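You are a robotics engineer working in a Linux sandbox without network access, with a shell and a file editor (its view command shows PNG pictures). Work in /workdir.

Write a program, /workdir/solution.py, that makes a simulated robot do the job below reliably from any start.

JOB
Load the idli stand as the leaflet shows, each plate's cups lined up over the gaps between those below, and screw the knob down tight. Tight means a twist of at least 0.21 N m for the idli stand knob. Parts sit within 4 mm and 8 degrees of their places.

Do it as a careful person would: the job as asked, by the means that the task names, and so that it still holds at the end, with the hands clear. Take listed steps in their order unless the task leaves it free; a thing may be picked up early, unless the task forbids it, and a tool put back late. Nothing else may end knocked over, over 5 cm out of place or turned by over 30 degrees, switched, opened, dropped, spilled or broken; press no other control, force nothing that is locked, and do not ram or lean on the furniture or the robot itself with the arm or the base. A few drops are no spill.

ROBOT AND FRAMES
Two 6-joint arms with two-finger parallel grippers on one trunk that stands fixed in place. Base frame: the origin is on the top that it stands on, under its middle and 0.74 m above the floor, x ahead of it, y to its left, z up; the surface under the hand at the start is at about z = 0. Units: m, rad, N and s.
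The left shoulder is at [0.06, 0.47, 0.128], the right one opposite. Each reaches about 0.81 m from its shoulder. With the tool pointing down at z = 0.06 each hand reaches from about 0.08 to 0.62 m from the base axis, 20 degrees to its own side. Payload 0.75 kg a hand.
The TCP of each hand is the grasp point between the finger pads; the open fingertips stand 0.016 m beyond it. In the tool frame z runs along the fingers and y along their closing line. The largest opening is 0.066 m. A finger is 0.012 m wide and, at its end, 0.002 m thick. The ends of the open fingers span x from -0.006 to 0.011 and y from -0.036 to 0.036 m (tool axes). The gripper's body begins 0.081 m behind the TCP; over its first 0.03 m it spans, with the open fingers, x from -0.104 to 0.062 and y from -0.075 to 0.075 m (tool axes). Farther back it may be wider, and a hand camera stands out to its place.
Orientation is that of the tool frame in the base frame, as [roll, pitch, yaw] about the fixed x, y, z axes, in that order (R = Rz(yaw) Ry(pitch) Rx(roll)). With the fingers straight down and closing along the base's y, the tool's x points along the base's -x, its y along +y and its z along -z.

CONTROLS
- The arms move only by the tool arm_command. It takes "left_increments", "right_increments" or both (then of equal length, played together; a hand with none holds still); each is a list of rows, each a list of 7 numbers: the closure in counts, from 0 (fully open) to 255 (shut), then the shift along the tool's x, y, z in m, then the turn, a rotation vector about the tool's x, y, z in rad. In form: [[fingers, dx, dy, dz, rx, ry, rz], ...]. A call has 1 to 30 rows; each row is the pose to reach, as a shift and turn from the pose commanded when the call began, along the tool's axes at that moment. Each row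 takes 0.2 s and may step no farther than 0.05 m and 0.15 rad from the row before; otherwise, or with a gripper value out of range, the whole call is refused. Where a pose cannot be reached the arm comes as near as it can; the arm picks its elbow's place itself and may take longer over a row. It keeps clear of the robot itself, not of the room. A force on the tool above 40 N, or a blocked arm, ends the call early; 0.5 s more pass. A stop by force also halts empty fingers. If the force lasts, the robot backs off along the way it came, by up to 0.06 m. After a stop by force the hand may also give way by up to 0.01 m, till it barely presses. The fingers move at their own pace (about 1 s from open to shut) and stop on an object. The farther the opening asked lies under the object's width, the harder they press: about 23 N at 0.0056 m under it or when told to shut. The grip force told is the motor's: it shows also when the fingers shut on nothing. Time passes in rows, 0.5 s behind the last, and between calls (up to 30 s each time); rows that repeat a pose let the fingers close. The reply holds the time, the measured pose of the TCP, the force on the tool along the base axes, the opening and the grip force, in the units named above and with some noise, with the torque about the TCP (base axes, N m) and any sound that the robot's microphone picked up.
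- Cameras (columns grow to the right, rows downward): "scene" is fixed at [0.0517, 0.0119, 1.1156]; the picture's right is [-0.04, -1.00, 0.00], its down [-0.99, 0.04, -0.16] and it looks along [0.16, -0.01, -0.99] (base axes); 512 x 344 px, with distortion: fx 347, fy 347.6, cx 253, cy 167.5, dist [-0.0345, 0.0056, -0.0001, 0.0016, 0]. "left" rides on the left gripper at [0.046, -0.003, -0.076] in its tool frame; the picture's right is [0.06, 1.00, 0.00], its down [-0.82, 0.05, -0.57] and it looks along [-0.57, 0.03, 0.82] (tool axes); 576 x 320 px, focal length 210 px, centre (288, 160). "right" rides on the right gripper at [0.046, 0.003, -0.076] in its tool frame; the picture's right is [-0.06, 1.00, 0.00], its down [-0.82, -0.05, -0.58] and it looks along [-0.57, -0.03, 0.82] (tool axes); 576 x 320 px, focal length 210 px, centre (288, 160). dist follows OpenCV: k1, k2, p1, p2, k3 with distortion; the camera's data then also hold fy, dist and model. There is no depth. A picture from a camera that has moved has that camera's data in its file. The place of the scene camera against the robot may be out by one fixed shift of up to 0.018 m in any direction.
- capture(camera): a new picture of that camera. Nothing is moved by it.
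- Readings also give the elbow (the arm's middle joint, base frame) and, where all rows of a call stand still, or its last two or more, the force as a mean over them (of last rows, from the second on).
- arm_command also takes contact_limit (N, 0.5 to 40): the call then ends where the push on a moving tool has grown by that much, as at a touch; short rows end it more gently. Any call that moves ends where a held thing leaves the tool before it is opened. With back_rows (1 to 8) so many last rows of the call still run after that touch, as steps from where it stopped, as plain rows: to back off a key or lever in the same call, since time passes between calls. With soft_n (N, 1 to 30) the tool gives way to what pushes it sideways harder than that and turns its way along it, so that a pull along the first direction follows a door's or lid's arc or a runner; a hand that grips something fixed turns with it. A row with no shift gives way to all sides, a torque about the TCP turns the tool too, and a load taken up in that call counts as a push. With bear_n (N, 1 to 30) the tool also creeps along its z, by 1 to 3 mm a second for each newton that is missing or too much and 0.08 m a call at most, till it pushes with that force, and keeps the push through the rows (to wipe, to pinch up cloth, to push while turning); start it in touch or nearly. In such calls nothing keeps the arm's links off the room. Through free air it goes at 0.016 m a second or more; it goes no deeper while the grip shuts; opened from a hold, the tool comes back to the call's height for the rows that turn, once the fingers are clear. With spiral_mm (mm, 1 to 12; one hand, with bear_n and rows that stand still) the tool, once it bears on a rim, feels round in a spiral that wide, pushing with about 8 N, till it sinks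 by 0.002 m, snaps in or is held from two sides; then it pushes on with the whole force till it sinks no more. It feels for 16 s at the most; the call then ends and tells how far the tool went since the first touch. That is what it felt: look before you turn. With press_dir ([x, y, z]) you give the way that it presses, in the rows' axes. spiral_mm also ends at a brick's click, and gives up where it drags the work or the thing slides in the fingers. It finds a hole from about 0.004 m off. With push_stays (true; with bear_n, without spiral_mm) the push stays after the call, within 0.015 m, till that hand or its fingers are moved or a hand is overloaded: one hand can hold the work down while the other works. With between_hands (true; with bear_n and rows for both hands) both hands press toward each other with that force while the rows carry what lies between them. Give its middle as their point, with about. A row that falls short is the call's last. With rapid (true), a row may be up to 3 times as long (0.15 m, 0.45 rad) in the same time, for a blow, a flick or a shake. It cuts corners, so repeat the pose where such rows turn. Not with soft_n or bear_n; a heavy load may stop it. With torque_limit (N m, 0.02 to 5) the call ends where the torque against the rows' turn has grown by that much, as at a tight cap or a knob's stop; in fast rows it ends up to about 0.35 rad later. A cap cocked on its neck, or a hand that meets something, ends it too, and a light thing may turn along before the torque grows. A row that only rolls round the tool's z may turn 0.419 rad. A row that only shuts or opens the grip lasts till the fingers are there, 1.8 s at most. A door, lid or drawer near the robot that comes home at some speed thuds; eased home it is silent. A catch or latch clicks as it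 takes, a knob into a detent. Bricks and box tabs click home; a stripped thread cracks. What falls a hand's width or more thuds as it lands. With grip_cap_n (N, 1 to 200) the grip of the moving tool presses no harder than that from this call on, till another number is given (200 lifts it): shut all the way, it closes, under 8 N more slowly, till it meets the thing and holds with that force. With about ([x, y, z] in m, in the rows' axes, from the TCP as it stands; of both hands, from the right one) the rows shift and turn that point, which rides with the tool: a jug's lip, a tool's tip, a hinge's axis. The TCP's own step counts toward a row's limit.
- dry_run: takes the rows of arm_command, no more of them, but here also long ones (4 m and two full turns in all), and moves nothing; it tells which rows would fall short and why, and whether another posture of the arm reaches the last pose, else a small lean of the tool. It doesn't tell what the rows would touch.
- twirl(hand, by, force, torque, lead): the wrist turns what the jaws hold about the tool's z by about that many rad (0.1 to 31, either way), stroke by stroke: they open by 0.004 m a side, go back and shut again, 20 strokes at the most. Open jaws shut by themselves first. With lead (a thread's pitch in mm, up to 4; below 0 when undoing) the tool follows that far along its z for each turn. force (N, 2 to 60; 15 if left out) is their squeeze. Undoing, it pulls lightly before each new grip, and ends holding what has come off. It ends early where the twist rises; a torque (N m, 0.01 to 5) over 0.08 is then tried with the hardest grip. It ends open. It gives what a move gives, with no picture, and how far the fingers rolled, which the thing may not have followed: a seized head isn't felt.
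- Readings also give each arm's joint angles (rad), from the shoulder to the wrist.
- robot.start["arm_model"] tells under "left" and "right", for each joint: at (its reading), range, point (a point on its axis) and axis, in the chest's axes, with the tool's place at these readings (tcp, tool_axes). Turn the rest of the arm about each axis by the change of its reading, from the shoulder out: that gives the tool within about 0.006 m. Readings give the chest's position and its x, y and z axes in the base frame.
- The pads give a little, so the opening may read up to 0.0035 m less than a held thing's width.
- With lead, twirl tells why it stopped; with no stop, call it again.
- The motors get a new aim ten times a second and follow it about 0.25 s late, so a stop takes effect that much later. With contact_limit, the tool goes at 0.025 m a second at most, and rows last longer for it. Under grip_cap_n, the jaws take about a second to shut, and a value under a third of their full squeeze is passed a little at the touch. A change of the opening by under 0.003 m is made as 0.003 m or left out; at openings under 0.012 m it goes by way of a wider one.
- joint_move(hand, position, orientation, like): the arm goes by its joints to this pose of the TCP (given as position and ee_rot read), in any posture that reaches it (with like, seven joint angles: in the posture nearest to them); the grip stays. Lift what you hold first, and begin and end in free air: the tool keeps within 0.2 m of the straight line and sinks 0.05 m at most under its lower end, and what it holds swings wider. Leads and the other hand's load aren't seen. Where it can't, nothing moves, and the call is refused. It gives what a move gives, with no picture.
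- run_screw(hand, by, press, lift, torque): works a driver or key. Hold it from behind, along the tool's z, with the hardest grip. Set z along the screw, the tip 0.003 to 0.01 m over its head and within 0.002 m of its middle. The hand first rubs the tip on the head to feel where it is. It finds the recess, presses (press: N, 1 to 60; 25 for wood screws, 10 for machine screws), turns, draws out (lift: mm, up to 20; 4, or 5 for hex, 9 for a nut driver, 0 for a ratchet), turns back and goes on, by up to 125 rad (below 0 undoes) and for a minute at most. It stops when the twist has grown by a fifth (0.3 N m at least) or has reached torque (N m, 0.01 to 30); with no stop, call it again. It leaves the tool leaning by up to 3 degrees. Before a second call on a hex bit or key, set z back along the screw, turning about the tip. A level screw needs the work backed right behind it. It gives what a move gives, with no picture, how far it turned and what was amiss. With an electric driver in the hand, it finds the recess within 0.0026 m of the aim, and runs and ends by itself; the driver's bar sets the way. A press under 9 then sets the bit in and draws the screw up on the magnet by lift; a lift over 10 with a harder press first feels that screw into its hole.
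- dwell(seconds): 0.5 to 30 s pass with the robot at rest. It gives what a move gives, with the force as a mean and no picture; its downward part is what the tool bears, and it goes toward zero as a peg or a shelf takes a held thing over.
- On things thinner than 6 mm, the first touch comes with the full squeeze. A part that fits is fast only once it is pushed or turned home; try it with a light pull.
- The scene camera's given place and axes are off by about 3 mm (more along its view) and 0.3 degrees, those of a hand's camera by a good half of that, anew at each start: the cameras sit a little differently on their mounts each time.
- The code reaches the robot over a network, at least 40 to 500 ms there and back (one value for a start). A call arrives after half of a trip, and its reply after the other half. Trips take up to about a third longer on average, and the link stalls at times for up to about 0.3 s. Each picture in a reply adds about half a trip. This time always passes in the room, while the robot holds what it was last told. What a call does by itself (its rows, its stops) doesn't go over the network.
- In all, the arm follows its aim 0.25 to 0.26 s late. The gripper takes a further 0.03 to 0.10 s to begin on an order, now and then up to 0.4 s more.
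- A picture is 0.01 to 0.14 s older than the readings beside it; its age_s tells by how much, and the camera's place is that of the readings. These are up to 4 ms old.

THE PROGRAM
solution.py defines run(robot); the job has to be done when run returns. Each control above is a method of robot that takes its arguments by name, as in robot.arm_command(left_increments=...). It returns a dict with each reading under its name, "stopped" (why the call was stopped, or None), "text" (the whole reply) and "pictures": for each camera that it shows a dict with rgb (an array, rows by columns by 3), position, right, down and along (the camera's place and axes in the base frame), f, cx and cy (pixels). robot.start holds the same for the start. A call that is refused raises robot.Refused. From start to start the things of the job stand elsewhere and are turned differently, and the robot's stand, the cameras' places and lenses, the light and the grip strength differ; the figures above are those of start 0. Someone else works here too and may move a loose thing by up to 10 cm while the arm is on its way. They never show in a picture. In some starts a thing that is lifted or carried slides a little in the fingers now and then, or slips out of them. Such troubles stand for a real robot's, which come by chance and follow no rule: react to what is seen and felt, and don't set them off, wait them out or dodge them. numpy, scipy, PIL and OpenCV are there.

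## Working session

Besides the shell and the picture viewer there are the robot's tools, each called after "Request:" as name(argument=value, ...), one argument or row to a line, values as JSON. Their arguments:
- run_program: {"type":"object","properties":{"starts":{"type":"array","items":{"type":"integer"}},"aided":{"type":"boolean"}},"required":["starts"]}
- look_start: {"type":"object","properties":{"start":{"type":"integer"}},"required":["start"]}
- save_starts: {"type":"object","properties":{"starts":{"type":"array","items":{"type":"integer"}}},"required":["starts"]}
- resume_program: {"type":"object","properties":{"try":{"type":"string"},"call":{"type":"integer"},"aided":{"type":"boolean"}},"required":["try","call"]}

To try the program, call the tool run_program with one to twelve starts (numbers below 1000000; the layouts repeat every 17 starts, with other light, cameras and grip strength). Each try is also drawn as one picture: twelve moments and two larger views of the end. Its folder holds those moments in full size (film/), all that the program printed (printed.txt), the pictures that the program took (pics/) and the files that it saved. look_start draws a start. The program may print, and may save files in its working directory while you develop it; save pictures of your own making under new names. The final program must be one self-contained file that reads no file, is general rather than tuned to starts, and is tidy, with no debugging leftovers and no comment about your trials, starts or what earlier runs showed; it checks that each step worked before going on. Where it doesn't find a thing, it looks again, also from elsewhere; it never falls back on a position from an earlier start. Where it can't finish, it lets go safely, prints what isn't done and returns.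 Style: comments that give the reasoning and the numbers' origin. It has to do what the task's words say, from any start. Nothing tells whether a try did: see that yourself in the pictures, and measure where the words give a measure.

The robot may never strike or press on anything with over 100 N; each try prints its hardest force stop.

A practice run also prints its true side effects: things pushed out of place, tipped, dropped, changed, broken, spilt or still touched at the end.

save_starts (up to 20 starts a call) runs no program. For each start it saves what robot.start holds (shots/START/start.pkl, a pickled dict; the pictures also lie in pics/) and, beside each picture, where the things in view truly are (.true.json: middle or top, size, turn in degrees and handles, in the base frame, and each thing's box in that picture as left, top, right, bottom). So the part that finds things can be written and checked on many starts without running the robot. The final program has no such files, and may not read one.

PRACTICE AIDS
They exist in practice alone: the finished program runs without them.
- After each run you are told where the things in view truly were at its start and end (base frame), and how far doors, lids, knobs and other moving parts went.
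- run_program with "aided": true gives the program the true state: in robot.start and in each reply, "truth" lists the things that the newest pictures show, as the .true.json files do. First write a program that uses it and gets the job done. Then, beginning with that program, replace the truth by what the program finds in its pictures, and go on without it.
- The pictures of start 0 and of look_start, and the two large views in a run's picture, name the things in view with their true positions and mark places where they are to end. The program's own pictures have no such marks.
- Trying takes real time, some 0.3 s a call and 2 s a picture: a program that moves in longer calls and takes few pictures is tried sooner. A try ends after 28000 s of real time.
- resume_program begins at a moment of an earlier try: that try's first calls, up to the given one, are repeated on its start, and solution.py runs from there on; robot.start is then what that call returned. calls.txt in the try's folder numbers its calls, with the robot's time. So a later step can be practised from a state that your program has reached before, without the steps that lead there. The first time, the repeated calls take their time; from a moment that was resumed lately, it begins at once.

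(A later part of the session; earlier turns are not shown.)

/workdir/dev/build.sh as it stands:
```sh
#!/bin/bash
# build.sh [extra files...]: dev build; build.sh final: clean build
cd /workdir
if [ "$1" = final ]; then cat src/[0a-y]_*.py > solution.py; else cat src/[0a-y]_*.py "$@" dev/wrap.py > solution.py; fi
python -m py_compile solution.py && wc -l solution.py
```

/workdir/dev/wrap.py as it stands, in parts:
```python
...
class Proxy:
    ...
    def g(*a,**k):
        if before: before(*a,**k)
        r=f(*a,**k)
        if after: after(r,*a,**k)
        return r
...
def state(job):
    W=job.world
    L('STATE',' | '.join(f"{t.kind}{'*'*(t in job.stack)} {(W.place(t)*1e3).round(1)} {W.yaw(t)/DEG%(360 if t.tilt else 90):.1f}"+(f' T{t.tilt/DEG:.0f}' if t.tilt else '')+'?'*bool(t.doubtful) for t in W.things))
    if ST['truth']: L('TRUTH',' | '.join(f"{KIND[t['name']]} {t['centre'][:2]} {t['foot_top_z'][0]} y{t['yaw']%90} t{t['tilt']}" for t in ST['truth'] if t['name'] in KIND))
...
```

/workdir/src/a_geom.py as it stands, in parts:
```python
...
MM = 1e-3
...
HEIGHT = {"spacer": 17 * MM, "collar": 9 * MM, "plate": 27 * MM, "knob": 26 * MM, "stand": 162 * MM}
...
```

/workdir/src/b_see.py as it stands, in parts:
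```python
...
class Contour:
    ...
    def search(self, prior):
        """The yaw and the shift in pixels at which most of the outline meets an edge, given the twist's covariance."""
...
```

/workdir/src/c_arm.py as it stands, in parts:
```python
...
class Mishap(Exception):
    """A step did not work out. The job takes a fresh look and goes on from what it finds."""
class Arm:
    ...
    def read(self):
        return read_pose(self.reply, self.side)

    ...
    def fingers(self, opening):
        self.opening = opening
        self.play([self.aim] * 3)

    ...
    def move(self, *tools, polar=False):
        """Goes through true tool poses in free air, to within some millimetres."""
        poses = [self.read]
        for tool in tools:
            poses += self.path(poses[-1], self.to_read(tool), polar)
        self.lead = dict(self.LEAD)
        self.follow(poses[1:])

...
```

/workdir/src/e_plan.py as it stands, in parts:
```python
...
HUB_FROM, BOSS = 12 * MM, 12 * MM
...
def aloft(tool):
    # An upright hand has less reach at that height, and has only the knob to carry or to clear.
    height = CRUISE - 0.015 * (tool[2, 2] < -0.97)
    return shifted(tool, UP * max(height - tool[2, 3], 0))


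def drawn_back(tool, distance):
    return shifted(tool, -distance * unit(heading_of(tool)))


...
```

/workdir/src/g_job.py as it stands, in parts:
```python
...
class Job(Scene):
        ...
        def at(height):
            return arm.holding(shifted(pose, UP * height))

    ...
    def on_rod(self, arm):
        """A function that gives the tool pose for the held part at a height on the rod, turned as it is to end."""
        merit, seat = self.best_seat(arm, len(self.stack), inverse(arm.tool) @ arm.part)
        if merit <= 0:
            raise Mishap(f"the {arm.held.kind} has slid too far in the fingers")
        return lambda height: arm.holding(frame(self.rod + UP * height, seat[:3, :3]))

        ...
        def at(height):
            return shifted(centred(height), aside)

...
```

View /workdir/runs/060_start282/film.png

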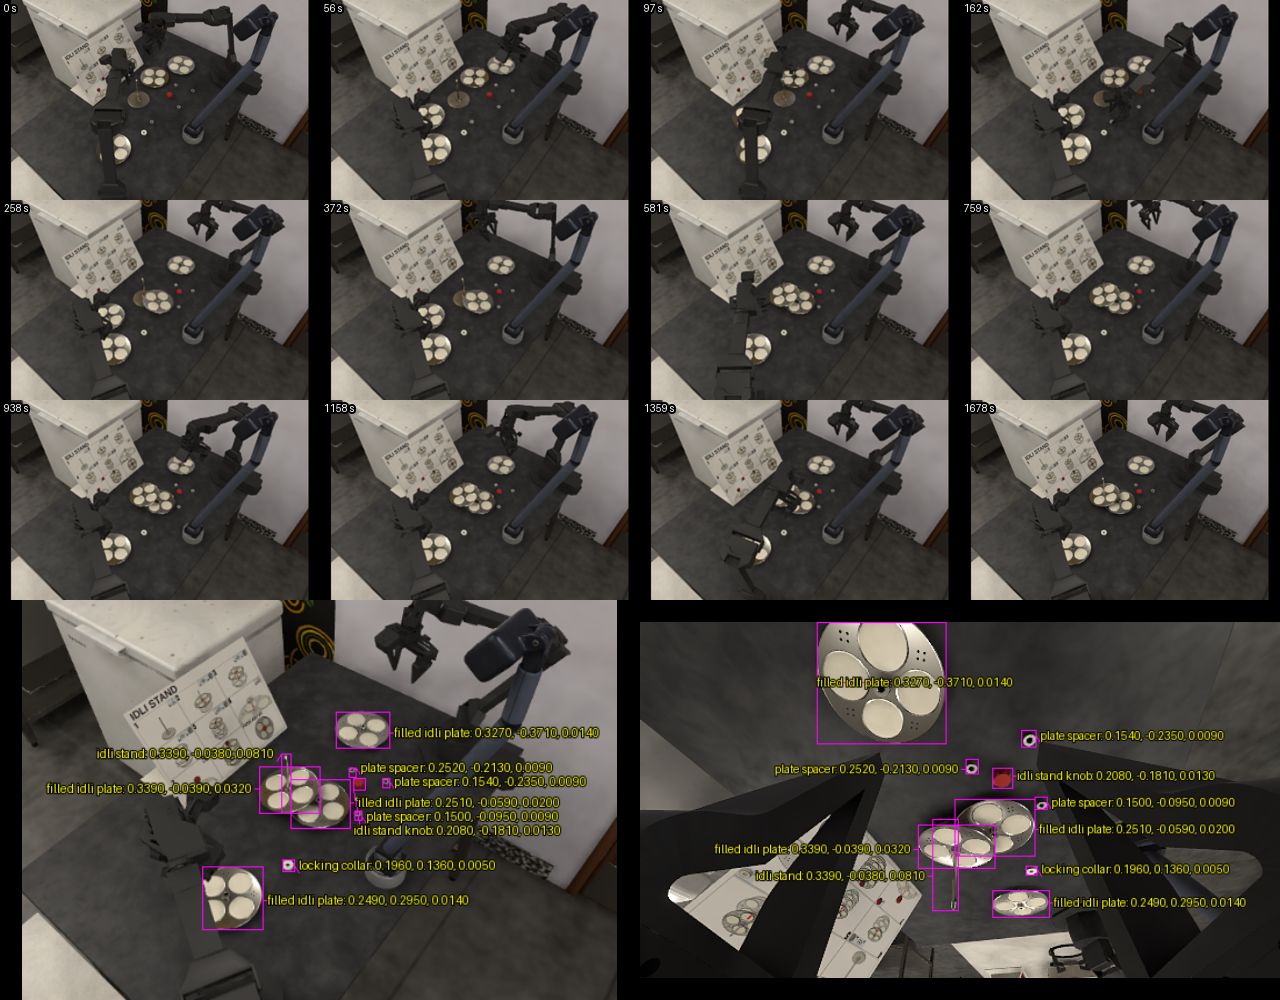

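```bash
cd /workdir && cat dev/drops.py; python - <<'E'
import glob,re,numpy as np
n=0
for f in sorted(glob.glob('runs/0*/trace.txt')):
    L=open(f).read().split('\n'); last=''; lt=0
    n+=1
    for i,l in enumerate(L):
        if ' TAKE ' in l: last=' '.join(l.split()[2:6]); 
        if ' fingers ' in l and ' 0.000 ' in l: lt=float(l.split()[1][:-1])
        if 'MISHAP' in l and ('left the tool' in l or 'no longer' in l) and 'plate' in last:
            t=float(l.split()[1][:-1])
            tr=[m for m in L[i:] if 'TRUTH' in m][1:2]
            desc=''
            if tr:
                it=re.findall(r'(\w+) \[(.*?), (.*?)\] (\S+) y\S+ t(\d+)',tr[0])
                st=[np.array([float(a[1]),float(a[2])]) for a in it if a[0]=='stand']
                if st: desc=' '.join('%.0f/z%.0f/t%s'%(np.linalg.norm(np.array([float(a[1]),float(a[2])])-st[0])*1e3,float(a[3])*1e3,a[4]) for a in it if a[0]=='plate')
            print(f.split('/')[1],last,'dt %.0f'%(t-lt),desc)
print(n)
E
grep -l "left the tool" runs/0{37,45,47,56,57}_*/printed.txt | wc -l
```

```text
import pickle,glob,sys,numpy as np
for d in sorted(glob.glob(f'runs/{sys.argv[1]}*')):
    R=pickle.load(open(d+'/rec.pkl','rb')); T=[o['truth'] for _,_,o in R if isinstance(o,dict) and o.get('truth')][-1]
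    print(d[5:],' | '.join(f"{t['name'].split()[-1]} {t['centre']} y{t['yaw']} t{t['tilt']}" for t in T if t['tilt']>3 and 'leaflet' not in t['name']))
023_start4 TAKE 3 right plate dt 8 1/z17/t0 217/z0/t0 391/z0/t0 444/z0/t0
026_start29 TAKE 7 left plate dt 6 1/z49/t0 1/z17/t0 392/z0/t0 0/z81/t0
026_start43 TAKE 5 left plate dt 4 1/z17/t0 1/z49/t0 362/z0/t0 469/z0/t0
026_start44 TAKE 3 left plate dt 4 222/z0/t0 0/z17/t0 343/z0/t0 334/z0/t0
029_start63 TAKE 5 right plate dt 12 1/z49/t0 0/z17/t0 390/z0/t0 215/z0/t0
033_start96 TAKE 1 right plate dt 7 193/z0/t0 191/z0/t0 421/z0/t0 330/z0/t0
033_start96 TAKE 7 left plate dt 7 1/z49/t0 1/z17/t0 406/z0/t0 1/z81/t0
033_start96 TAKE 7 left plate dt 12 1/z49/t0 1/z17/t0 170/z0/t0 1/z81/t0
034_start101 TAKE 3 right plate dt 4 0/z17/t0 248/z0/t0 315/z0/t0 352/z0/t0
035_start112 TAKE 7 left plate dt 4 1/z49/t0 1/z17/t0 343/z0/t0 1/z81/t0
035_start114 TAKE 5 right plate dt 4 1/z49/t0 0/z17/t0 385/z0/t0 374/z0/t0
035_start117 TAKE 7 right plate dt 9 0/z49/t0 1/z17/t0 0/z81/t0 399/z0/t0
059_start250 TAKE 7 left plate dt 4 1/z49/t0 1/z17/t0 391/z0/t0 1/z81/t0
059_start277 TAKE 1 right plate dt 7 260/z0/t0 206/z0/t0 280/z0/t0 355/z0/t0
059_start277 TAKE 3 left plate dt 4 263/z0/t0 1/z17/t0 280/z0/t0 355/z0/t0
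059_start280 TAKE 1 right plate dt 8 207/z0/t0 183/z0/t0 384/z0/t0 381/z0/t0
060_start282 TAKE 1 right plate dt 16 220/z0/t0 85/z-12/t9 343/z0/t0 335/z0/t0
180
18
```

```bash
cd /workdir && sed -n '168,250p' runs/060_start282/trace.txt | cut -c1-250 | grep -v " move " ; ls runs/060_start282/ov | sed -n '40,100p' | tr '\n' ' '
```

```text
[145 233]   step r z 34.0 miss [ 0.43 -0.16 -0.43] [0.23 0.17 0.12] F [4.5 3.6 6.4] w 33.8 
[146 234]  fingers r 0.000 w 19.2 f 23.5
[147 236]   step r z 45.5 miss [ 0.03 -2.62 -5.15] [-0.43  0.37  0.  ] F [ -2.1  -0.3 -12.1] w 19.2 <plate [0.391, -0.193] z0.006 y-102.0 t0>
[149 237]  look r dtool [-0.21 -0.09 -0.23] seen kn85 sp79 st96 missed 
[149 237]  grip plate d [ 0.59 -0.36  0.07] [-0.02  0.03  0.53] support 0.75 n 159 in tool [15.33 -0.   29.88] axis [-0.53  0.   -0.85] w 19.2 tilt 0.9 <plate [0.391, -0.193] z0.026 y-102.0 t1>
[150 241] THREAD 1
[152 246]  look r dtool [-0.    0.06  0.12] seen pl87 missed 
[152 246]  grip plate d [-1.91 -0.86 -3.79] [-0.6   0.74 -0.5 ] support 0.66 n 167 in tool [19.12 -0.09 31.97] axis [-0.55  0.01 -0.84] w 19.2 tilt 1.6 <plate [0.234, -0.079] z0.183 y-180.0 t1>
[153 246]  watch l dtool [-0.05 -0.04 -0.01] seen st96(0.8) missed 
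[154 249] TEXT arm_command ['heard: thud', 'stopped in row 5 (right hand): the held thing left the tool; the commanded pose is now the measured one']
[155 250] MISHAP the right arm stopped: stopped in row 5 (right hand): the held thing left the tool; the commanded pose is now the measured one
[155 250] RECOVER
[155 250] STATE plate [253.6 294.9  -0. ] 89.9 | plate [403.9 174.4   0. ] 7.8 | plate [ 327.9 -371.7   -0. ] 58.9 | plate [ 392.4 -191.1   -0. ] 77.9 | stand [339.7 -36.4   0. ] 90.0 | knob [ 209.3 -179.3    0.1] 45.0 | collar [199.3 136.3  -0. ] 0.
[155 250] TRUTH stand [0.339, -0.036] 0.0 y8.0 t0 | spacer [0.339, -0.036] 0.012 y17.0 t0 | plate [0.4, 0.175] 0.0 y8.0 t0 | spacer [0.252, -0.213] 0.0 y70.0 t0 | plate [0.257, -0.057] -0.012 y4.0 t9 | spacer [0.15, -0.095] 0.0 y8.0 t0 | plate [0.249
[156 251]  fingers l 0.066 w 65.7 f 0.1
[157 253]  fingers r 0.014 w 13.9 f 0.1
[157 253] SURVEY 1
[160 262]  look l dtool [0. 0. 0.] seen  missed 
[162 265]  look l dtool [ 0.05  0.06 -0.03] seen pl79 st80 missed 
[164 270]  look l dtool [0.   0.1  0.14] seen pl86 pl81 missed 
[166 273]  look l dtool [-0.01 -0.14 -0.06] seen pl85 pl88 st65 missed 
[168 277]  look l dtool [-0.01  0.15  0.07] seen pl83 pl87 missed st29
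[170 281]  look l dtool [ 0.01 -0.07 -0.  ] seen pl94 st96 missed 
[173 288]  look r dtool [0. 0. 0.] seen  missed 
[175 291]  look r dtool [ 0.03 -0.01 -0.04] seen pl75 missed st29
[177 296]  look r dtool [ 0.    0.01 -0.03] seen pl98 st59 missed 
[179 299]  look r dtool [ 0.    0.03 -0.02] seen pl91 st60 missed 
[181 303]  look r dtool [ 0.01  0.06 -0.1 ] seen pl66 missed st11
[183 307]  look r dtool [-0.02  0.04  0.  ] seen st64 missed 
[186 322]  look l dtool [-0.23  0.17 -0.03] seen pl89 pl92 missed 
[188 326]  look l dtool [ 0.04 -0.02  0.2 ] seen pl93 pl74 missed st21
[190 332]  look l dtool [-0.07 -0.06 -0.02] seen pl77 co100 st92 missed 
[192 336]  look l dtool [-0.2  -0.12 -0.12] seen sp100 co100 sp100 st100 missed 
[194 343]  look l dtool [ 0.1  -0.2   0.03] seen sp89 co80 pl76 st69 missed 
[196 350]  look l dtool [-0.01  0.24  0.21] seen pl84 pl86 st100 missed 
[198 354]  look l dtool [ 0.07 -0.17  0.11] seen pl82 pl89 st66 missed 
[201 367]  look r dtool [ 0.04 -0.16  0.01] seen pl84 missed 
[203 372]  look r dtool [-0.   -0.   -0.01] seen kn100 sp70 pl88 missed st19
[205 376]  look r dtool [-0.06 -0.17 -0.01] seen sp90 pl91 st59 missed 
[207 381]  look r dtool [-0.14 -0.08 -0.24] seen kn95 sp100 sp100 co78 sp100 st62 missed 
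[209 388]  look r dtool [-0.    0.01  0.05] seen kn100 sp100 pl84 sp100 pl91 pl88 st59 missed 
[211 395]  look r dtool [ 0.06 -0.01 -0.07] seen sp100 sp100 st66 missed 
[213 398]  look r dtool [-0.09  0.03 -0.08] seen kn100 sp100 sp90 pl87 st54 missed 
[213 398] STATE stand [340.7 -36.2   0.1] 0.0 | spacer* [340.4 -36.5  11.5] 30.0 | plate [253.1 295.3   0. ] 89.8 | plate [403.7 174.4  -0. ] 7.8 | plate [ 327.7 -371.8   -0. ] 58.9 | knob [ 209.7 -179.2    0. ] 0.0 | collar [198.9 136.5   0. ] 0.0 |
[213 398] TRUTH stand [0.339, -0.036] 0.0 y8.0 t0 | spacer [0.339, -0.036] 0.012 y17.0 t0 | plate [0.4, 0.175] 0.0 y8.0 t0 | spacer [0.252, -0.213] 0.0 y70.0 t0 | plate [0.257, -0.057] -0.012 y4.0 t9 | spacer [0.15, -0.095] 0.0 y8.0 t0 | plate [0.249
[216 415]  look l dtool [-0.01 -0.07 -0.04] seen kn94 sp100 sp100 st76 missed 
[216 415] TAKE 1 left plate [403.75 174.44  -0.03] heading 30 lean 32 merit 0.97
0149.jpg 0152.jpg 0153.jpg 0160.jpg 0162.jpg 0164.jpg 0166.jpg 0168.jpg 0170.jpg 0173.jpg 0175.jpg 0177.jpg 0179.jpg 0181.jpg 0183.jpg 0186.jpg 0188.jpg 0190.jpg 0192.jpg 0194.jpg 0196.jpg 0198.jpg 0201.jpg 0203.jpg 0205.jpg 0207.jpg 0209.jpg 0211.jpg 0213.jpg 0216.jpg 0218.jpg 0220.jpg 0223.jpg 0230.jpg 0233.jpg 0234.jpg 0237.jpg 0240.jpg 0259.jpg 0263.jpg 0267.jpg 0271.jpg 0277.jpg 0279.jpg 0281.jpg 0283.jpg 0285.jpg 0287.jpg 0290.jpg 0292.jpg 0294.jpg 0296.jpg 0298.jpg 0300.jpg 0305.jpg 0307.jpg 0309.jpg 0311.jpg 0313.jpg 0315.jpg 0318.jpg 
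```

```bash
cd /workdir && python - <<'E'
import glob,re,numpy as np
np.set_printoptions(precision=1,suppress=True,linewidth=200)
num=lambda s:np.array([float(x) for x in re.findall(r'-?\d+\.?\d*(?:e-?\d+)?',s)])
tot={}
for f in sorted(glob.glob('runs/0[2-6]*/trace.txt')):
    if int(f.split('/')[1][:3])<25: continue
    L=open(f).read().split('\n'); cur=None; C=[]
    for l in L:
        if ' TAKE ' in l: cur=dict(kind=l.split()[5],lev=l.split()[3],g=[],end='',t0=None,ph='lift'); C.append(cur)
        if not cur or not l.startswith('['): continue
        try: t=float(l.split()[1][:-1])
        except: continue
        if ' fingers ' in l and ' 0.000 ' in l: cur['t0']=t
        if ' THREAD ' in l: cur['ph']='thread'
        if ' SET_DOWN ' in l: cur['ph']='down'
        if ' grip ' in l and cur['t0'] and not cur['end']:
            m=re.search(r'in tool \[(.*?)\] axis \[(.*?)\] w (\S+)',l)
            if m: cur['g'].append((t-cur['t0'],num(m.group(1)),num(m.group(2)),float(m.group(3))))
        if (' SEAT ' in l or 'SCREW' in l or 'STATE' in l) and not cur['end']: cur['end']='ok'
        if 'MISHAP' in l and not cur['end']: cur['end']=('DROP dt %.0f'%(t-(cur['t0'] or t)) if 'left the tool' in l or 'no longer' in l else 'mishap')
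    for c in C:
        if len(c['g'])<2: continue
        tot[c['kind']]=tot.get(c['kind'],0)+1
        d=[g[1]-c['g'][0][1] for g in c['g'][:3]]
        if c['kind']=='plate' and (max(np.linalg.norm(x) for x in d)>2 or c['g'][0][1][2]>32) or c['end'].startswith('DROP'):
            print(f.split('/')[1],c['kind'],c['lev'],c['ph'],c['end'],'|',' '.join('%.0fs%s'%(g[0],g[1][[0,2]]) for g in c['g'][:5]))
print(tot)
E
```

```text
026_start39 plate 3 thread ok | 3s[14.3 30.7] 10s[14.2 30.7] 15s[16.2 33.7] 19s[16.2 33.6]
026_start41 plate 7 thread ok | 3s[15.  29.1] 16s[17.7 33.6] 23s[17.7 33.6] 28s[17.7 33.7]
026_start43 plate 5 thread ok | 3s[18.2 28.9] 15s[18.1 29.2] 19s[21.6 33.2] 23s[21.2 33.5]
029_start63 plate 7 thread ok | 2s[17.  29.5] 15s[21.2 35. ] 19s[21.1 35.1] 22s[21.1 35.1]
031_start64 plate 3 thread ok | 3s[17.6 28.9] 10s[20.5 33.5] 15s[20.5 33.4] 18s[20.5 33.4]
031_start64 plate 5 thread ok | 3s[15.9 29.9] 13s[18.1 30.9] 17s[18.1 30.9] 21s[18.1 30.9]
031_start74 plate 3 thread ok | 3s[14.2 29.9] 10s[14.3 29.8] 15s[16.1 32.7] 18s[16.1 32.7]
031_start77 plate 5 thread ok | 3s[16.9 29.9] 15s[19.7 33.9] 20s[19.5 34. ] 24s[19.6 34.1]
031_start77 plate 7 thread ok | 2s[17.1 30. ] 13s[18.5 33.3] 18s[18.6 33.7] 22s[18.5 33.8] 38s[18.5 33.7]
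033_start85 plate 3 thread ok | 3s[16.7 29.6] 16s[18.9 32.9] 21s[18.9 32.9] 24s[18.9 32.9]
033_start87 plate 1 thread ok | 4s[14.4 32.3] 17s[14.5 32.3] 23s[14.5 32.1] 28s[14.6 32.2]
033_start91 plate 1 thread ok | 3s[16.3 29.9] 10s[21.1 33.1] 15s[21.2 33.1] 19s[21.2 33.1] 26s[21.3 33. ]
033_start91 plate 5 thread ok | 2s[17.5 28.9] 16s[17.8 28.8] 21s[20.9 32.2] 25s[20.8 32.4]
033_start93 plate 5 thread ok | 3s[16.1 30.3] 14s[20.1 31.7] 19s[20.1 31.6] 23s[20.1 31.6]
033_start94 plate 7 thread ok | 2s[15.8 29.6] 12s[15.1 31.5] 17s[15.1 32. ] 20s[15.3 31.6]
033_start96 plate 3 thread ok | 2s[13.4 29.7] 10s[14.7 31.9] 16s[14.7 31.9] 19s[14.7 31.9]
034_start104 plate 3 thread ok | 3s[16.1 29.2] 10s[18.9 33. ] 15s[18.9 33. ] 19s[18.9 33.1]
034_start110 plate 1 thread ok | 3s[16.3 29.7] 12s[17.2 28.1] 17s[17.3 28.1] 20s[17.2 28.1]
034_start110 plate 3 thread ok | 3s[14.6 30.4] 11s[15.  30.3] 16s[16.9 32.5] 19s[16.6 33.1]
034_start110 plate 5 thread ok | 3s[14.2 30.6] 13s[14.2 31.5] 18s[17.4 33.7] 21s[16.9 35.1]
034_start110 plate 7 thread ok | 3s[17.5 29.1] 11s[21.5 33.7] 16s[21.  34.7] 19s[20.9 35. ] 35s[23.3 32.7]
035_start112 plate 7 thread ok | 3s[19.6 28.3] 10s[24.  33.2] 15s[23.4 34.5] 18s[23.5 34.4]
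035_start117 plate 3 thread ok | 3s[14.6 30.2] 10s[14.7 30.3] 15s[16.4 32.8] 18s[16.4 32.8] 26s[16.4 32.8]
035_start118 plate 1 thread ok | 3s[16.5 29.6] 10s[20.5 31.6] 15s[20.4 31.6] 19s[20.5 31.5] 26s[20.4 32.2]
035_start119 plate 5 thread ok | 4s[14.3 29.9] 19s[15.3 29.4] 25s[15.6 28.5] 29s[15.5 28.5]
035_start122 plate 5 thread ok | 3s[17.5 29.2] 15s[21.3 32.2] 19s[21.  33.1] 22s[20.4 34.2]
035_start122 plate 7 thread ok | 3s[18.7 28.9] 16s[19.  28.7] 21s[23.1 31.6] 24s[23.1 31.5] 34s[23.1 30.2]
052_start240 plate 5 thread ok | 3s[18.2 28.5] 18s[20.3 31.6] 22s[20.3 31.7] 26s[20.3 31.7]
052_start242 plate 3 thread ok | 2s[18.  30.2] 9s[19.9 32.8] 14s[19.9 32.7] 17s[20.  32.8] 28s[19.9 32.7]
052_start242 plate 5 thread ok | 2s[14.7 30.6] 11s[17.9 35. ] 15s[17.9 35. ] 19s[17.9 35. ]
054_start240 knob 9 thread DROP dt 248 | 3s[ 0.2 21.9] 13s[ 0.4 22.3] 17s[-1.3 21.7] 20s[-1.2 21.6] 39s[-0.9 21.4]
058_start250 plate 5 thread ok | 3s[14.7 28.9] 13s[20.  32.5] 18s[20.1 32.5] 21s[20.1 32.5] 28s[20.1 32.5]
058_start266 plate 7 thread ok | 3s[15.9 30. ] 13s[17.4 32.1] 18s[17.4 32.2] 22s[17.4 32.2]
058_start269 plate 3 thread ok | 3s[17.5 28.4] 11s[19.8 33. ] 16s[19.8 33.1] 19s[19.8 33.1]
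059_start250 plate 3 thread ok | 3s[15.8 29.8] 11s[17.6 34.4] 16s[17.6 34.5] 19s[17.6 34.5]
059_start272 plate 3 thread ok | 3s[16.3 30.2] 11s[17.8 32.9] 16s[17.8 32.9] 20s[17.8 32.9]
059_start273 plate 1 thread ok | 3s[16.4 29.7] 13s[18.6 32.8] 18s[21.1 34.2] 21s[20.9 34.5]
059_start273 plate 3 thread ok | 3s[15.2 30. ] 10s[17.4 33.1] 15s[17.4 33.1] 19s[17.4 33.1]
059_start274 plate 5 thread ok | 2s[15.7 29.9] 16s[18.6 34.6] 21s[18.6 34.6] 25s[18.7 34.6]
059_start279 plate 3 thread ok | 2s[16.2 29.7] 10s[18.6 33.3] 15s[18.6 33.3] 18s[18.6 33.3]
059_start279 plate 5 thread ok | 2s[15.8 29.1] 15s[19.5 33.7] 20s[19.5 33.5] 23s[19.5 33.8]
059_start279 plate 7 thread ok | 2s[16.8 29.4] 14s[18.2 31.7] 19s[18.1 31.8] 22s[18.1 31.8]
059_start280 plate 1 thread ok | 3s[15.4 29.9] 13s[15.7 29.8] 18s[17.6 31. ] 21s[17.8 30.5]
059_start284 plate 1 thread ok | 3s[15.9 29.7] 12s[20.5 32.2] 17s[20.6 32.2] 20s[20.6 32.1]
060_start282 plate 1 thread DROP dt 16 | 3s[15.3 29.9] 12s[19.1 32. ]
060_start289 plate 1 thread ok | 2s[16.8 30.1] 13s[18.3 32.7] 18s[18.3 32.7] 22s[18.3 32.6]
060_start290 plate 1 thread ok | 2s[15.4 30.1] 12s[18.4 33.8] 17s[18.3 34. ] 21s[18.4 33.9]
{'spacer': 405, 'plate': 392, 'collar': 117, 'knob': 164}
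```

```bash
cd /workdir && cat dev/x12.py | head -30; cat > dev/x13.py <<'E'


# probe: lets a plate fall near the stand
_thread0=Job.thread
def _thread(job,arm):
    st=arm.robot.start; h=int(abs(sum(st['left_position'])+sum(st['right_position']))*1e4+abs(st['left_ee_rot'][1])*1e5)
    rng=np.random.default_rng(h); level=[1,3,3,5,5,7][rng.integers(6)]; back=rng.uniform(0.02,0.16)
    if len(job.stack)==level and not ST.get('dropped'):
        ST['dropped']=True; at=job.on_rod(arm); over=HEIGHT['stand']-HUB_FROM
        arm.move(drawn_back(aloft(at(over+16*MM)),back),polar=True)
        print('DROP level',level,'back %.3f'%back); L('DROP',level,back)
        try: arm.fingers(0.03)
        except Mishap: pass
        arm.robot.dwell(seconds=2)
        raise Mishap('dropped by the probe')
    return _thread0(job,arm)
Job.thread=_thread
_survey0=Job.survey
def _survey(job):
    try: _survey0(job)
    finally:
        if ST.get('dropped') and globals().get('QUIT',True):
            state(job); print([ (t['centre'],t['tilt']) for t in ST['truth'] if 'idli plate' in t['name']]); raise SystemExit
Job.survey=_survey
E
dev/build.sh dev/x13.py
```

```text
def pick_state(robot,pat):
    import glob
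    for f in sorted(glob.glob(pat)):
        try: job=restore(robot,open(f,'rb').read())
        except Exception: continue
        if any(np.allclose(a.reply['left_position']+a.reply['right_position'],robot.start['left_position']+robot.start['right_position'],atol=3e-4) and abs(a.reply['time']-robot.start['time'])<1 for a in job.arms): return job
def run(robot):
    job=pick_state(robot,'/workdir/runs/0[35]*/state_*advance.pkl')
    for k,v in dict(barred=[],astray=set(),bearing=False).items(): job.__dict__.setdefault(k,v)
    knob=job.loose('knob')[0]; way=job.way_to_seat(knob,9); arm=way.arm
    job.take(knob,way); job.lift(arm); out=[]
    for k in range(8):
        try:
            at=job.thread(arm); job.try_knob(arm,at); res='ok'
        except Mishap as m: res=str(m)
        T={KIND.get(t['name']):t for t in ST['truth']}; t=T['knob']
        out.append(f"{res} est{arm.part[2,3]*1e3:.1f} z{t['foot_top_z'][0]} t{t['tilt']} st{T['stand']['centre'][:2]}t{T['stand']['tilt']}"); L('RESULT',k,out[-1])
        if res!='ok': break
        if k==7: job.stacked(knob,0.); arm.held=None; job.screw_down(arm); break
        arm.roll(-1.6); arm.held.mounted=False; arm.step(shifted(arm.tool,UP*.012)); arm.rise()
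    print('\n'.join(out))
1958 solution.py
```

Request:
run_program(
  starts=[292,293,294,295,296,297,298,299,300,301,302,303],
  aided=true,
)

```text
start 292: the program ran to its end; ended at 725 s after 354 calls; force stops 0; side effects: none; picture: runs/061_start292/film.png
truly, at the start (base frame, m): idli stand middle [0.26, -0.068, 0.081], turned -90.0 degrees; plate spacer middle [0.049, -0.078, 0.009], turned 60.0 degrees; filled idli plate middle [0.353, 0.103, 0.014], turned -93.0 degrees; plate spacer middle [0.081, -0.009, 0.009], turned 179.0 degrees; filled idli plate middle [0.349, -0.269, 0.014], turned -97.0 degrees; plate spacer middle [0.133, -0.021, 0.009], turned 76.0 degrees; filled idli plate middle [0.3, 0.324, 0.014], turned -58.0 degrees; plate spacer middle [0.093, -0.222, 0.009], turned 91.0 degrees; filled idli plate middle [0.271, -0.512, 0.014], turned -11.0 degrees; locking collar middle [0.108, -0.125, 0.005], turned 11.0 degrees; idli stand knob middle [0.214, -0.224, 0.013], turned -79.0 degrees; idli stand leaflet middle [0.568, -0.072, 0.133], turned -90.0 degrees
truly, at the end (base frame, m): idli stand middle [0.26, -0.068, 0.081], turned -90.0 degrees; plate spacer middle [0.26, -0.068, 0.086], turned 25.0 degrees; filled idli plate middle [0.26, -0.067, 0.031], turned -179.0 degrees; filled idli plate middle [0.261, -0.068, 0.064], turned -37.0 degrees; filled idli plate middle [0.179, 0.047, 0.032], turned 174.0 degrees; plate spacer middle [0.093, -0.222, 0.009], turned 91.0 degrees; filled idli plate middle [0.271, -0.512, 0.014], turned -11.0 degrees; locking collar middle [0.108, -0.125, 0.005], turned 11.0 degrees; idli stand knob middle [0.214, -0.224, 0.013], turned -79.0 degrees; idli stand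 leaflet middle [0.568, -0.072, 0.133], turned -90.0 degrees
DROP level 5 back 0.124
Trying again: dropped by the probe.
[([0.26, -0.067, 0.031], 0), ([0.261, -0.068, 0.064], 7), ([0.179, 0.047, 0.032], 22), ([0.271, -0.512, 0.014], 0)]
calls 354 t 724.7 level 5 tight False

start 293: the program ran to its end; ended at 629 s after 418 calls; force stops 0; side effects: none; picture: runs/061_start293/film.png
truly, at the start (base frame, m): idli stand middle [0.337, 0.048, 0.081], turned -83.0 degrees; filled idli plate middle [0.409, 0.222, 0.014], turned -85.0 degrees; plate spacer middle [0.167, 0.067, 0.009], turned -154.0 degrees; filled idli plate middle [0.393, -0.159, 0.014], turned -96.0 degrees; plate spacer middle [0.209, -0.07, 0.009], turned -58.0 degrees; filled idli plate middle [0.334, 0.438, 0.014], turned 91.0 degrees; plate spacer middle [0.116, 0.014, 0.009], turned -19.0 degrees; filled idli plate middle [0.31, -0.397, 0.014], turned 100.0 degrees; locking collar middle [0.12, 0.109, 0.005], turned -17.0 degrees; idli stand knob middle [0.175, -0.011, 0.013], turned -71.0 degrees; idli stand leaflet middle [0.616, 0.034, 0.133], turned -91.0 degrees
truly, at the end (base frame, m): idli stand middle [0.337, 0.048, 0.081], turned -83.0 degrees; filled idli plate middle [0.337, 0.047, 0.031], turned -1.0 degrees; filled idli plate middle [0.338, 0.048, 0.063], turned -137.0 degrees; filled idli plate middle [0.337, 0.047, 0.095], turned 90.0 degrees; plate spacer middle [0.337, 0.047, 0.117], turned 43.0 degrees; filled idli plate middle [0.279, -0.094, 0.033], turned -135.0 degrees; locking collar middle [0.12, 0.109, 0.005], turned -17.0 degrees; idli stand knob middle [0.175, -0.011, 0.013], turned -71.0 degrees
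DROP level 7 back 0.155
Trying again: dropped by the probe.
[([0.337, 0.047, 0.031], 0), ([0.338, 0.048, 0.063], 4), ([0.337, 0.047, 0.095], 4), ([0.279, -0.094, 0.033], 22)]
calls 418 t 628.6 level 7 tight False

start 294: the program ran to its end; ended at 646 s after 326 calls; force stops 0; side effects: none; picture: runs/061_start294/film.png
truly, at the start (base frame, m): idli stand middle [0.248, 0.034, 0.081], turned -93.0 degrees; plate spacer middle [0.37, 0.045, 0.009], turned -161.0 degrees; filled idli plate middle [0.358, 0.27, 0.014], turned -98.0 degrees; plate spacer middle [0.144, 0.05, 0.009], turned -139.0 degrees; filled idli plate middle [0.34, -0.154, 0.014], turned -104.0 degrees; plate spacer middle [0.405, 0.12, 0.009], turned -44.0 degrees; filled idli plate middle [0.189, 0.308, 0.014], turned -95.0 degrees; plate spacer middle [0.109, -0.25, 0.009], turned 115.0 degrees; filled idli plate middle [0.234, -0.321, 0.014], turned -93.0 degrees; locking collar middle [0.122, 0.156, 0.005], turned -118.0 degrees; idli stand knob middle [0.141, -0.018, 0.013], turned -73.0 degrees; idli stand leaflet middle [0.568, 0.015, 0.133], turned -89.0 degrees
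truly, at the end (base frame, m): idli stand middle [0.248, 0.034, 0.081], turned -93.0 degrees; plate spacer middle [0.248, 0.034, 0.054], turned -61.0 degrees; filled idli plate middle [0.422, 0.32, 0.014], turned -98.0 degrees; filled idli plate middle [0.248, 0.034, 0.032], turned 11.0 degrees; plate spacer middle [0.405, 0.12, 0.009], turned -44.0 degrees; filled idli plate middle [0.135, 0.066, 0.025], turned 34.0 degrees; plate spacer middle [0.109, -0.25, 0.009], turned 115.0 degrees; filled idli plate middle [0.234, -0.321, 0.014], turned -93.0 degrees; locking collar middle [0.122, 0.156, 0.005], turned -118.0 degrees; idli stand knob middle [0.095, 0.209, 0.013], turned -14.0 degrees
Trying again: the plate is not where it was seen.
DROP level 3 back 0.126
Trying again: dropped by the probe.
[([0.422, 0.32, 0.014], 0), ([0.248, 0.034, 0.032], 7), ([0.135, 0.066, 0.025], 16), ([0.234, -0.321, 0.014], 0)]
calls 326 t 645.8 level 3 tight False

start 295: the program ran to its end; ended at 808 s after 477 calls; force stops 0; side effects: none; picture: runs/061_start295/film.png
truly, at the start (base frame, m): idli stand middle [0.307, -0.005, 0.081], turned 171.0 degrees; plate spacer middle [0.466, 0.03, 0.009], turned -60.0 degrees; filled idli plate middle [0.411, 0.192, 0.014], turned -83.0 degrees; plate spacer middle [0.184, -0.21, 0.009], turned -168.0 degrees; filled idli plate middle [0.384, -0.192, 0.014], turned -105.0 degrees; plate spacer middle [0.171, 0.01, 0.009], turned -74.0 degrees; filled idli plate middle [0.332, 0.413, 0.014], turned 10.0 degrees; plate spacer middle [0.162, -0.254, 0.009], turned 143.0 degrees; filled idli plate middle [0.27, -0.437, 0.014], turned 116.0 degrees; locking collar middle [0.191, -0.094, 0.005], turned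 34.0 degrees; idli stand knob middle [0.142, -0.04, 0.013], turned 97.0 degrees; idli stand leaflet middle [0.616, -0.022, 0.133], turned -90.0 degrees
truly, at the end (base frame, m): idli stand middle [0.293, -0.025, 0.081], turned 168.0 degrees; filled idli plate middle [0.294, -0.025, 0.063], turned -45.0 degrees; filled idli plate middle [0.293, -0.025, 0.031], turned -90.0 degrees; filled idli plate middle [0.179, 0.09, 0.014], turned -33.0 degrees; plate spacer middle [0.294, -0.025, 0.117], turned -156.0 degrees; filled idli plate middle [0.294, -0.025, 0.095], turned -103.0 degrees; locking collar middle [0.191, -0.094, 0.005], turned 34.0 degrees; idli stand knob middle [0.087, -0.091, 0.013], turned 81.0 degrees
DROP level 7 back 0.077
Trying again: dropped by the probe.
[([0.294, -0.025, 0.063], 0), ([0.293, -0.025, 0.031], 0), ([0.179, 0.09, 0.014], 0), ([0.294, -0.025, 0.095], 0)]
calls 477 t 807.5 level 7 tight False

start 296: the program ran to its end; ended at 681 s after 414 calls; force stops 0; side effects: none; picture: runs/061_start296/film.png
truly, at the start (base frame, m): idli stand middle [0.323, -0.01, 0.081], turned -99.0 degrees; plate spacer middle [0.199, 0.067, 0.009], turned 143.0 degrees; filled idli plate middle [0.389, 0.173, 0.014], turned -84.0 degrees; plate spacer middle [0.081, -0.015, 0.009], turned 176.0 degrees; filled idli plate middle [0.4, -0.195, 0.014], turned -104.0 degrees; plate spacer middle [0.104, -0.063, 0.009], turned 119.0 degrees; filled idli plate middle [0.404, 0.402, 0.014], turned -171.0 degrees; plate spacer middle [0.234, -0.231, 0.009], turned 120.0 degrees; filled idli plate middle [0.341, -0.434, 0.014], turned 48.0 degrees; locking collar middle [0.453, -0.024, 0.005], turned -80.0 degrees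; idli stand knob middle [0.157, -0.029, 0.013], turned -121.0 degrees; idli stand leaflet middle [0.615, -0.016, 0.133], turned -91.0 degrees
truly, at the end (base frame, m): idli stand middle [0.306, -0.033, 0.081], turned -100.0 degrees; filled idli plate middle [0.307, -0.033, 0.064], turned -44.0 degrees; plate spacer middle [0.081, -0.015, 0.009], turned 176.0 degrees; filled idli plate middle [0.307, -0.034, 0.031], turned -89.0 degrees; filled idli plate middle [0.404, 0.402, 0.014], turned -171.0 degrees; plate spacer middle [0.306, -0.033, 0.086], turned 163.0 degrees; filled idli plate middle [0.268, -0.129, 0.048], turned 171.0 degrees; locking collar middle [0.297, -0.269, 0.005], turned -49.0 degrees; idli stand knob middle [0.116, 0.028, 0.013], turned -137.0 degrees
DROP level 5 back 0.033
Trying again: dropped by the probe.
[([0.307, -0.033, 0.064], 8), ([0.307, -0.034, 0.031], 0), ([0.404, 0.402, 0.014], 0), ([0.268, -0.129, 0.048], 35)]
calls 414 t 680.9 level 5 tight False

start 297: the program ran to its end; ended at 455 s after 185 calls; force stops 0; side effects: none; picture: runs/061_start297/film.png
truly, at the start (base frame, m): idli stand middle [0.335, -0.05, 0.081], turned -91.0 degrees; plate spacer middle [0.197, -0.165, 0.009], turned -97.0 degrees; filled idli plate middle [0.39, 0.15, 0.014], turned -80.0 degrees; plate spacer middle [0.455, -0.032, 0.009], turned -20.0 degrees; filled idli plate middle [0.396, -0.237, 0.014], turned -98.0 degrees; plate spacer middle [0.246, -0.143, 0.009], turned -159.0 degrees; filled idli plate middle [0.189, 0.305, 0.014], turned -87.0 degrees; plate spacer middle [0.212, -0.264, 0.009], turned -17.0 degrees; filled idli plate middle [0.267, -0.425, 0.014], turned -87.0 degrees; locking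 collar middle [0.11, -0.048, 0.005], turned -137.0 degrees; idli stand knob middle [0.22, -0.022, 0.013], turned -28.0 degrees; idli stand leaflet middle [0.609, -0.06, 0.133], turned -90.0 degrees
truly, at the end (base frame, m): idli stand middle [0.335, -0.05, 0.081], turned -91.0 degrees; plate spacer middle [0.197, -0.165, 0.009], turned -97.0 degrees; filled idli plate middle [0.39, 0.15, 0.014], turned -80.0 degrees; plate spacer middle [0.336, -0.05, 0.021], turned -68.0 degrees; filled idli plate middle [0.288, 0.024, 0.02], turned -162.0 degrees; plate spacer middle [0.171, -0.314, 0.009], turned 94.0 degrees; filled idli plate middle [0.189, 0.305, 0.014], turned -87.0 degrees; plate spacer middle [0.212, -0.264, 0.009], turned -17.0 degrees; filled idli plate middle [0.267, -0.425, 0.014], turned -87.0 degrees; locking collar middle [0.11, -0.048, 0.005], turned -137.0 degrees; idli stand knob middle [0.15, -0.001, 0.013], turned -43.0 degrees; idli stand leaflet middle [0.609, -0.06, 0.133], turned -90.0 degrees
DROP level 1 back 0.073
Trying again: dropped by the probe.
[([0.39, 0.15, 0.014], 0), ([0.288, 0.024, 0.02], 9), ([0.189, 0.305, 0.014], 0), ([0.267, -0.425, 0.014], 0)]
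calls 185 t 454.5 level 1 tight False

start 298: the program ran to its end; ended at 624 s after 378 calls; force stops 0; side effects: none; picture: runs/061_start298/film.png
truly, at the start (base frame, m): idli stand middle [0.37, 0.023, 0.081], turned -165.0 degrees; plate spacer middle [0.087, 0.125, 0.009], turned 164.0 degrees; filled idli plate middle [0.4, 0.225, 0.014], turned -82.0 degrees; plate spacer middle [0.193, 0.061, 0.009], turned 72.0 degrees; filled idli plate middle [0.34, -0.17, 0.014], turned 163.0 degrees; plate spacer middle [0.237, 0.11, 0.009], turned 142.0 degrees; filled idli plate middle [0.253, 0.405, 0.014], turned -64.0 degrees; plate spacer middle [0.194, -0.066, 0.009], turned 87.0 degrees; filled idli plate middle [0.366, -0.413, 0.014], turned 64.0 degrees; locking collar middle [0.241, 0.064, 0.005], turned 160.0 degrees; idli stand knob middle [0.192, 0.001, 0.013], turned -96.0 degrees; idli stand leaflet middle [0.609, 0.033, 0.133], turned -89.0 degrees
truly, at the end (base frame, m): idli stand middle [0.355, 0.053, 0.081], turned -165.0 degrees; plate spacer middle [0.087, 0.125, 0.009], turned 164.0 degrees; filled idli plate middle [0.354, 0.053, 0.031], turned 0.0 degrees; filled idli plate middle [0.356, 0.052, 0.064], turned -135.0 degrees; filled idli plate middle [0.219, 0.11, 0.031], turned 179.0 degrees; plate spacer middle [0.355, 0.053, 0.086], turned 42.0 degrees; filled idli plate middle [0.366, -0.413, 0.014], turned 64.0 degrees; locking collar middle [0.241, 0.064, 0.005], turned 160.0 degrees; idli stand knob middle [0.192, 0.001, 0.013], turned -96.0 degrees
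DROP level 5 back 0.097
Trying again: dropped by the probe.
[([0.354, 0.053, 0.031], 0), ([0.356, 0.052, 0.064], 7), ([0.219, 0.11, 0.031], 21), ([0.366, -0.413, 0.014], 0)]
calls 378 t 624.3 level 5 tight False

start 299: the program ran to its end; ended at 842 s after 500 calls; force stops 0; side effects: none; picture: runs/061_start299/film.png
truly, at the start (base frame, m): idli stand middle [0.357, -0.01, 0.081], turned -83.0 degrees; plate spacer middle [0.202, 0.066, 0.009], turned 177.0 degrees; filled idli plate middle [0.4, 0.175, 0.014], turned -82.0 degrees; plate spacer middle [0.252, -0.213, 0.009], turned 160.0 degrees; filled idli plate middle [0.39, -0.191, 0.014], turned -102.0 degrees; plate spacer middle [0.15, -0.095, 0.009], turned -172.0 degrees; filled idli plate middle [0.249, 0.295, 0.014], turned -90.0 degrees; plate spacer middle [0.154, -0.235, 0.009], turned -132.0 degrees; filled idli plate middle [0.327, -0.371, 0.014], turned -121.0 degrees; locking collar middle [0.196, 0.136, 0.005], turned 35.0 degrees; idli stand knob middle [0.237, -0.13, 0.013], turned -71.0 degrees; idli stand leaflet middle [0.615, -0.035, 0.133], turned -90.0 degrees
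truly, at the end (base frame, m): idli stand middle [0.337, -0.037, 0.081], turned -79.0 degrees; filled idli plate middle [0.338, -0.037, 0.063], turned -45.0 degrees; filled idli plate middle [0.336, -0.037, 0.031], turned -180.0 degrees; filled idli plate middle [0.293, 0.092, 0.048], turned -34.0 degrees; plate spacer middle [0.337, -0.037, 0.118], turned 178.0 degrees; filled idli plate middle [0.337, -0.038, 0.096], turned -179.0 degrees; locking collar middle [0.196, 0.136, 0.005], turned 35.0 degrees; idli stand knob middle [0.209, -0.179, 0.013], turned 168.0 degrees
DROP level 7 back 0.049
Trying again: dropped by the probe.
[([0.338, -0.037, 0.063], 0), ([0.336, -0.037, 0.031], 0), ([0.293, 0.092, 0.048], 35), ([0.337, -0.038, 0.096], 8)]
calls 500 t 841.7 level 7 tight False

start 300: the program ran to its end; ended at 668 s after 351 calls; force stops 0; side effects: none; picture: runs/061_start300/film.png
truly, at the start (base frame, m): idli stand middle [0.313, -0.067, 0.081], turned -88.0 degrees; plate spacer middle [0.113, -0.152, 0.009], turned -160.0 degrees; filled idli plate middle [0.384, 0.113, 0.014], turned -90.0 degrees; plate spacer middle [0.153, 0.001, 0.009], turned 37.0 degrees; filled idli plate middle [0.359, -0.247, 0.014], turned -97.0 degrees; plate spacer middle [0.258, 0.068, 0.009], turned -159.0 degrees; filled idli plate middle [0.381, 0.348, 0.014], turned -135.0 degrees; plate spacer middle [0.101, -0.34, 0.009], turned -166.0 degrees; filled idli plate middle [0.273, -0.395, 0.014], turned -87.0 degrees; locking collar middle [0.189, 0.071, 0.005], turned -158.0 degrees; idli stand knob middle [0.135, -0.055, 0.013], turned -76.0 degrees; idli stand leaflet middle [0.614, -0.048, 0.133], turned -91.0 degrees
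truly, at the end (base frame, m): idli stand middle [0.312, -0.067, 0.081], turned -88.0 degrees; plate spacer middle [0.113, -0.152, 0.009], turned -160.0 degrees; filled idli plate middle [0.292, 0.02, 0.029], turned -36.0 degrees; plate spacer middle [0.312, -0.067, 0.054], turned 85.0 degrees; filled idli plate middle [0.313, -0.068, 0.032], turned 175.0 degrees; filled idli plate middle [0.381, 0.348, 0.014], turned -135.0 degrees; plate spacer middle [0.15, -0.297, 0.009], turned -136.0 degrees; filled idli plate middle [0.273, -0.395, 0.014], turned -87.0 degrees; locking collar middle [0.189, 0.071, 0.005], turned -158.0 degrees; idli stand knob middle [0.135, -0.055, 0.013], turned -76.0 degrees; idli stand leaflet middle [0.614, -0.048, 0.133], turned -91.0 degrees
Trying again: the spacer is not where it was seen.
DROP level 3 back 0.100
Trying again: dropped by the probe.
[([0.292, 0.02, 0.029], 20), ([0.313, -0.068, 0.032], 8), ([0.381, 0.348, 0.014], 0), ([0.273, -0.395, 0.014], 0)]
calls 351 t 667.5 level 3 tight False

start 301: the program ran to its end; ended at 442 s after 186 calls; force stops 0; side effects: none; picture: runs/061_start301/film.png
truly, at the start (base frame, m): idli stand middle [0.32, -0.059, 0.081], turned -89.0 degrees; plate spacer middle [0.15, -0.059, 0.009], turned -93.0 degrees; filled idli plate middle [0.382, 0.145, 0.014], turned -82.0 degrees; plate spacer middle [0.392, -0.424, 0.009], turned -46.0 degrees; filled idli plate middle [0.4, -0.245, 0.014], turned -104.0 degrees; plate spacer middle [0.268, -0.191, 0.009], turned -157.0 degrees; filled idli plate middle [0.207, 0.312, 0.014], turned -80.0 degrees; plate spacer middle [0.151, -0.117, 0.009], turned -168.0 degrees; filled idli plate middle [0.273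, -0.426, 0.014], turned -91.0 degrees; locking collar middle [0.231, 0.099, 0.005], turned -111.0 degrees; idli stand knob middle [0.184, -0.003, 0.013], turned -83.0 degrees; idli stand leaflet middle [0.609, -0.06, 0.133], turned -90.0 degrees
truly, at the end (base frame, m): idli stand middle [0.32, -0.059, 0.081], turned -89.0 degrees; plate spacer middle [0.15, -0.059, 0.009], turned -93.0 degrees; filled idli plate middle [0.382, 0.145, 0.014], turned -82.0 degrees; plate spacer middle [0.392, -0.424, 0.009], turned -46.0 degrees; filled idli plate middle [0.215, -0.102, 0.016], turned 165.0 degrees; plate spacer middle [0.32, -0.059, 0.021], turned -134.0 degrees; filled idli plate middle [0.207, 0.312, 0.014], turned -80.0 degrees; plate spacer middle [0.137, -0.125, 0.009], turned 149.0 degrees; filled idli plate middle [0.273, -0.426, 0.014], turned -91.0 degrees; locking collar middle [0.231, 0.099, 0.005], turned -111.0 degrees; idli stand knob middle [0.141, 0.027, 0.013], turned -97.0 degrees; idli stand leaflet middle [0.609, -0.06, 0.133], turned -90.0 degrees
DROP level 1 back 0.112
Trying again: dropped by the probe.
[([0.382, 0.145, 0.014], 0), ([0.215, -0.102, 0.016], 2), ([0.207, 0.312, 0.014], 0), ([0.273, -0.426, 0.014], 0)]
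calls 186 t 440.9 level 1 tight False

start 302: the program ran to its end; ended at 456 s after 213 calls; force stops 0; side effects: none; picture: runs/061_start302/film.png
truly, at the start (base frame, m): idli stand middle [0.31, -0.01, 0.081], turned -90.0 degrees; plate spacer middle [0.417, -0.017, 0.009], turned -180.0 degrees; filled idli plate middle [0.378, 0.181, 0.014], turned 0.0 degrees; plate spacer middle [0.09, 0.087, 0.009], turned 164.0 degrees; filled idli plate middle [0.377, -0.173, 0.014], turned -91.0 degrees; plate spacer middle [0.043, 0.207, 0.009], turned 7.0 degrees; filled idli plate middle [0.256, 0.423, 0.014], turned 20.0 degrees; plate spacer middle [0.227, 0.153, 0.009], turned 88.0 degrees; filled idli plate middle [0.38, -0.39, 0.014], turned -62.0 degrees; locking collar middle [0.226, -0.139, 0.005], turned 101.0 degrees; idli stand knob middle [0.137, -0.019, 0.013], turned -114.0 degrees; idli stand leaflet middle [0.612, 0.013, 0.133], turned -89.0 degrees
truly, at the end (base frame, m): idli stand middle [0.3, -0.027, 0.081], turned -94.0 degrees; plate spacer middle [0.3, -0.028, 0.021], turned -160.0 degrees; filled idli plate middle [0.378, 0.181, 0.014], turned 0.0 degrees; plate spacer middle [0.09, 0.087, 0.009], turned 164.0 degrees; filled idli plate middle [0.198, -0.073, 0.02], turned 177.0 degrees; plate spacer middle [0.043, 0.207, 0.009], turned 7.0 degrees; filled idli plate middle [0.256, 0.423, 0.014], turned 20.0 degrees; plate spacer middle [0.227, 0.153, 0.009], turned 88.0 degrees; filled idli plate middle [0.38, -0.39, 0.014], turned -62.0 degrees; locking collar middle [0.23, -0.145, 0.005], turned 111.0 degrees; idli stand knob middle [0.137, -0.02, 0.014], turned -113.0 degrees
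Trying again: the plate is not where it was seen.
DROP level 1 back 0.105
Trying again: dropped by the probe.
[([0.378, 0.181, 0.014], 0), ([0.198, -0.073, 0.02], 6), ([0.256, 0.423, 0.014], 0), ([0.38, -0.39, 0.014], 0)]
calls 213 t 455.3 level 1 tight False

start 303: the program ran to its end; ended at 540 s after 269 calls; force stops 0; side effects: none; picture: runs/061_start303/film.png
truly, at the start (base frame, m): idli stand middle [0.346, 0.045, 0.081], turned -84.0 degrees; plate spacer middle [0.202, 0.057, 0.009], turned -74.0 degrees; filled idli plate middle [0.369, 0.217, 0.014], turned -94.0 degrees; plate spacer middle [0.137, 0.095, 0.009], turned 14.0 degrees; filled idli plate middle [0.376, -0.137, 0.014], turned -85.0 degrees; plate spacer middle [0.104, -0.063, 0.009], turned 106.0 degrees; filled idli plate middle [0.271, 0.438, 0.014], turned -129.0 degrees; plate spacer middle [0.186, -0.098, 0.009], turned 27.0 degrees; filled idli plate middle [0.145, -0.273, 0.014], turned 35.0 degrees; locking collar middle [0.242, 0.257, 0.005], turned 125.0 degrees; idli stand knob middle [0.145, 0.022, 0.013], turned -110.0 degrees; idli stand leaflet middle [0.615, 0.022, 0.133], turned -90.0 degrees
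truly, at the end (base frame, m): idli stand middle [0.345, 0.046, 0.081], turned -84.0 degrees; filled idli plate middle [0.213, 0.085, 0.018], turned -60.0 degrees; plate spacer middle [0.345, 0.046, 0.054], turned 62.0 degrees; filled idli plate middle [0.346, 0.046, 0.032], turned 11.0 degrees; plate spacer middle [0.104, -0.063, 0.009], turned 106.0 degrees; filled idli plate middle [0.271, 0.438, 0.014], turned -129.0 degrees; plate spacer middle [0.186, -0.098, 0.009], turned 27.0 degrees; filled idli plate middle [0.145, -0.273, 0.014], turned 35.0 degrees; locking collar middle [0.242, 0.257, 0.005], turned 125.0 degrees; idli stand knob middle [0.14, 0.021, 0.013], turned -85.0 degrees
Trying again: the plate is not where it was seen.
DROP level 3 back 0.133
Trying again: dropped by the probe.
[([0.213, 0.085, 0.018], 6), ([0.346, 0.046, 0.032], 7), ([0.271, 0.438, 0.014], 0), ([0.145, -0.273, 0.014], 0)]
calls 269 t 539.1 level 3 tight False
```

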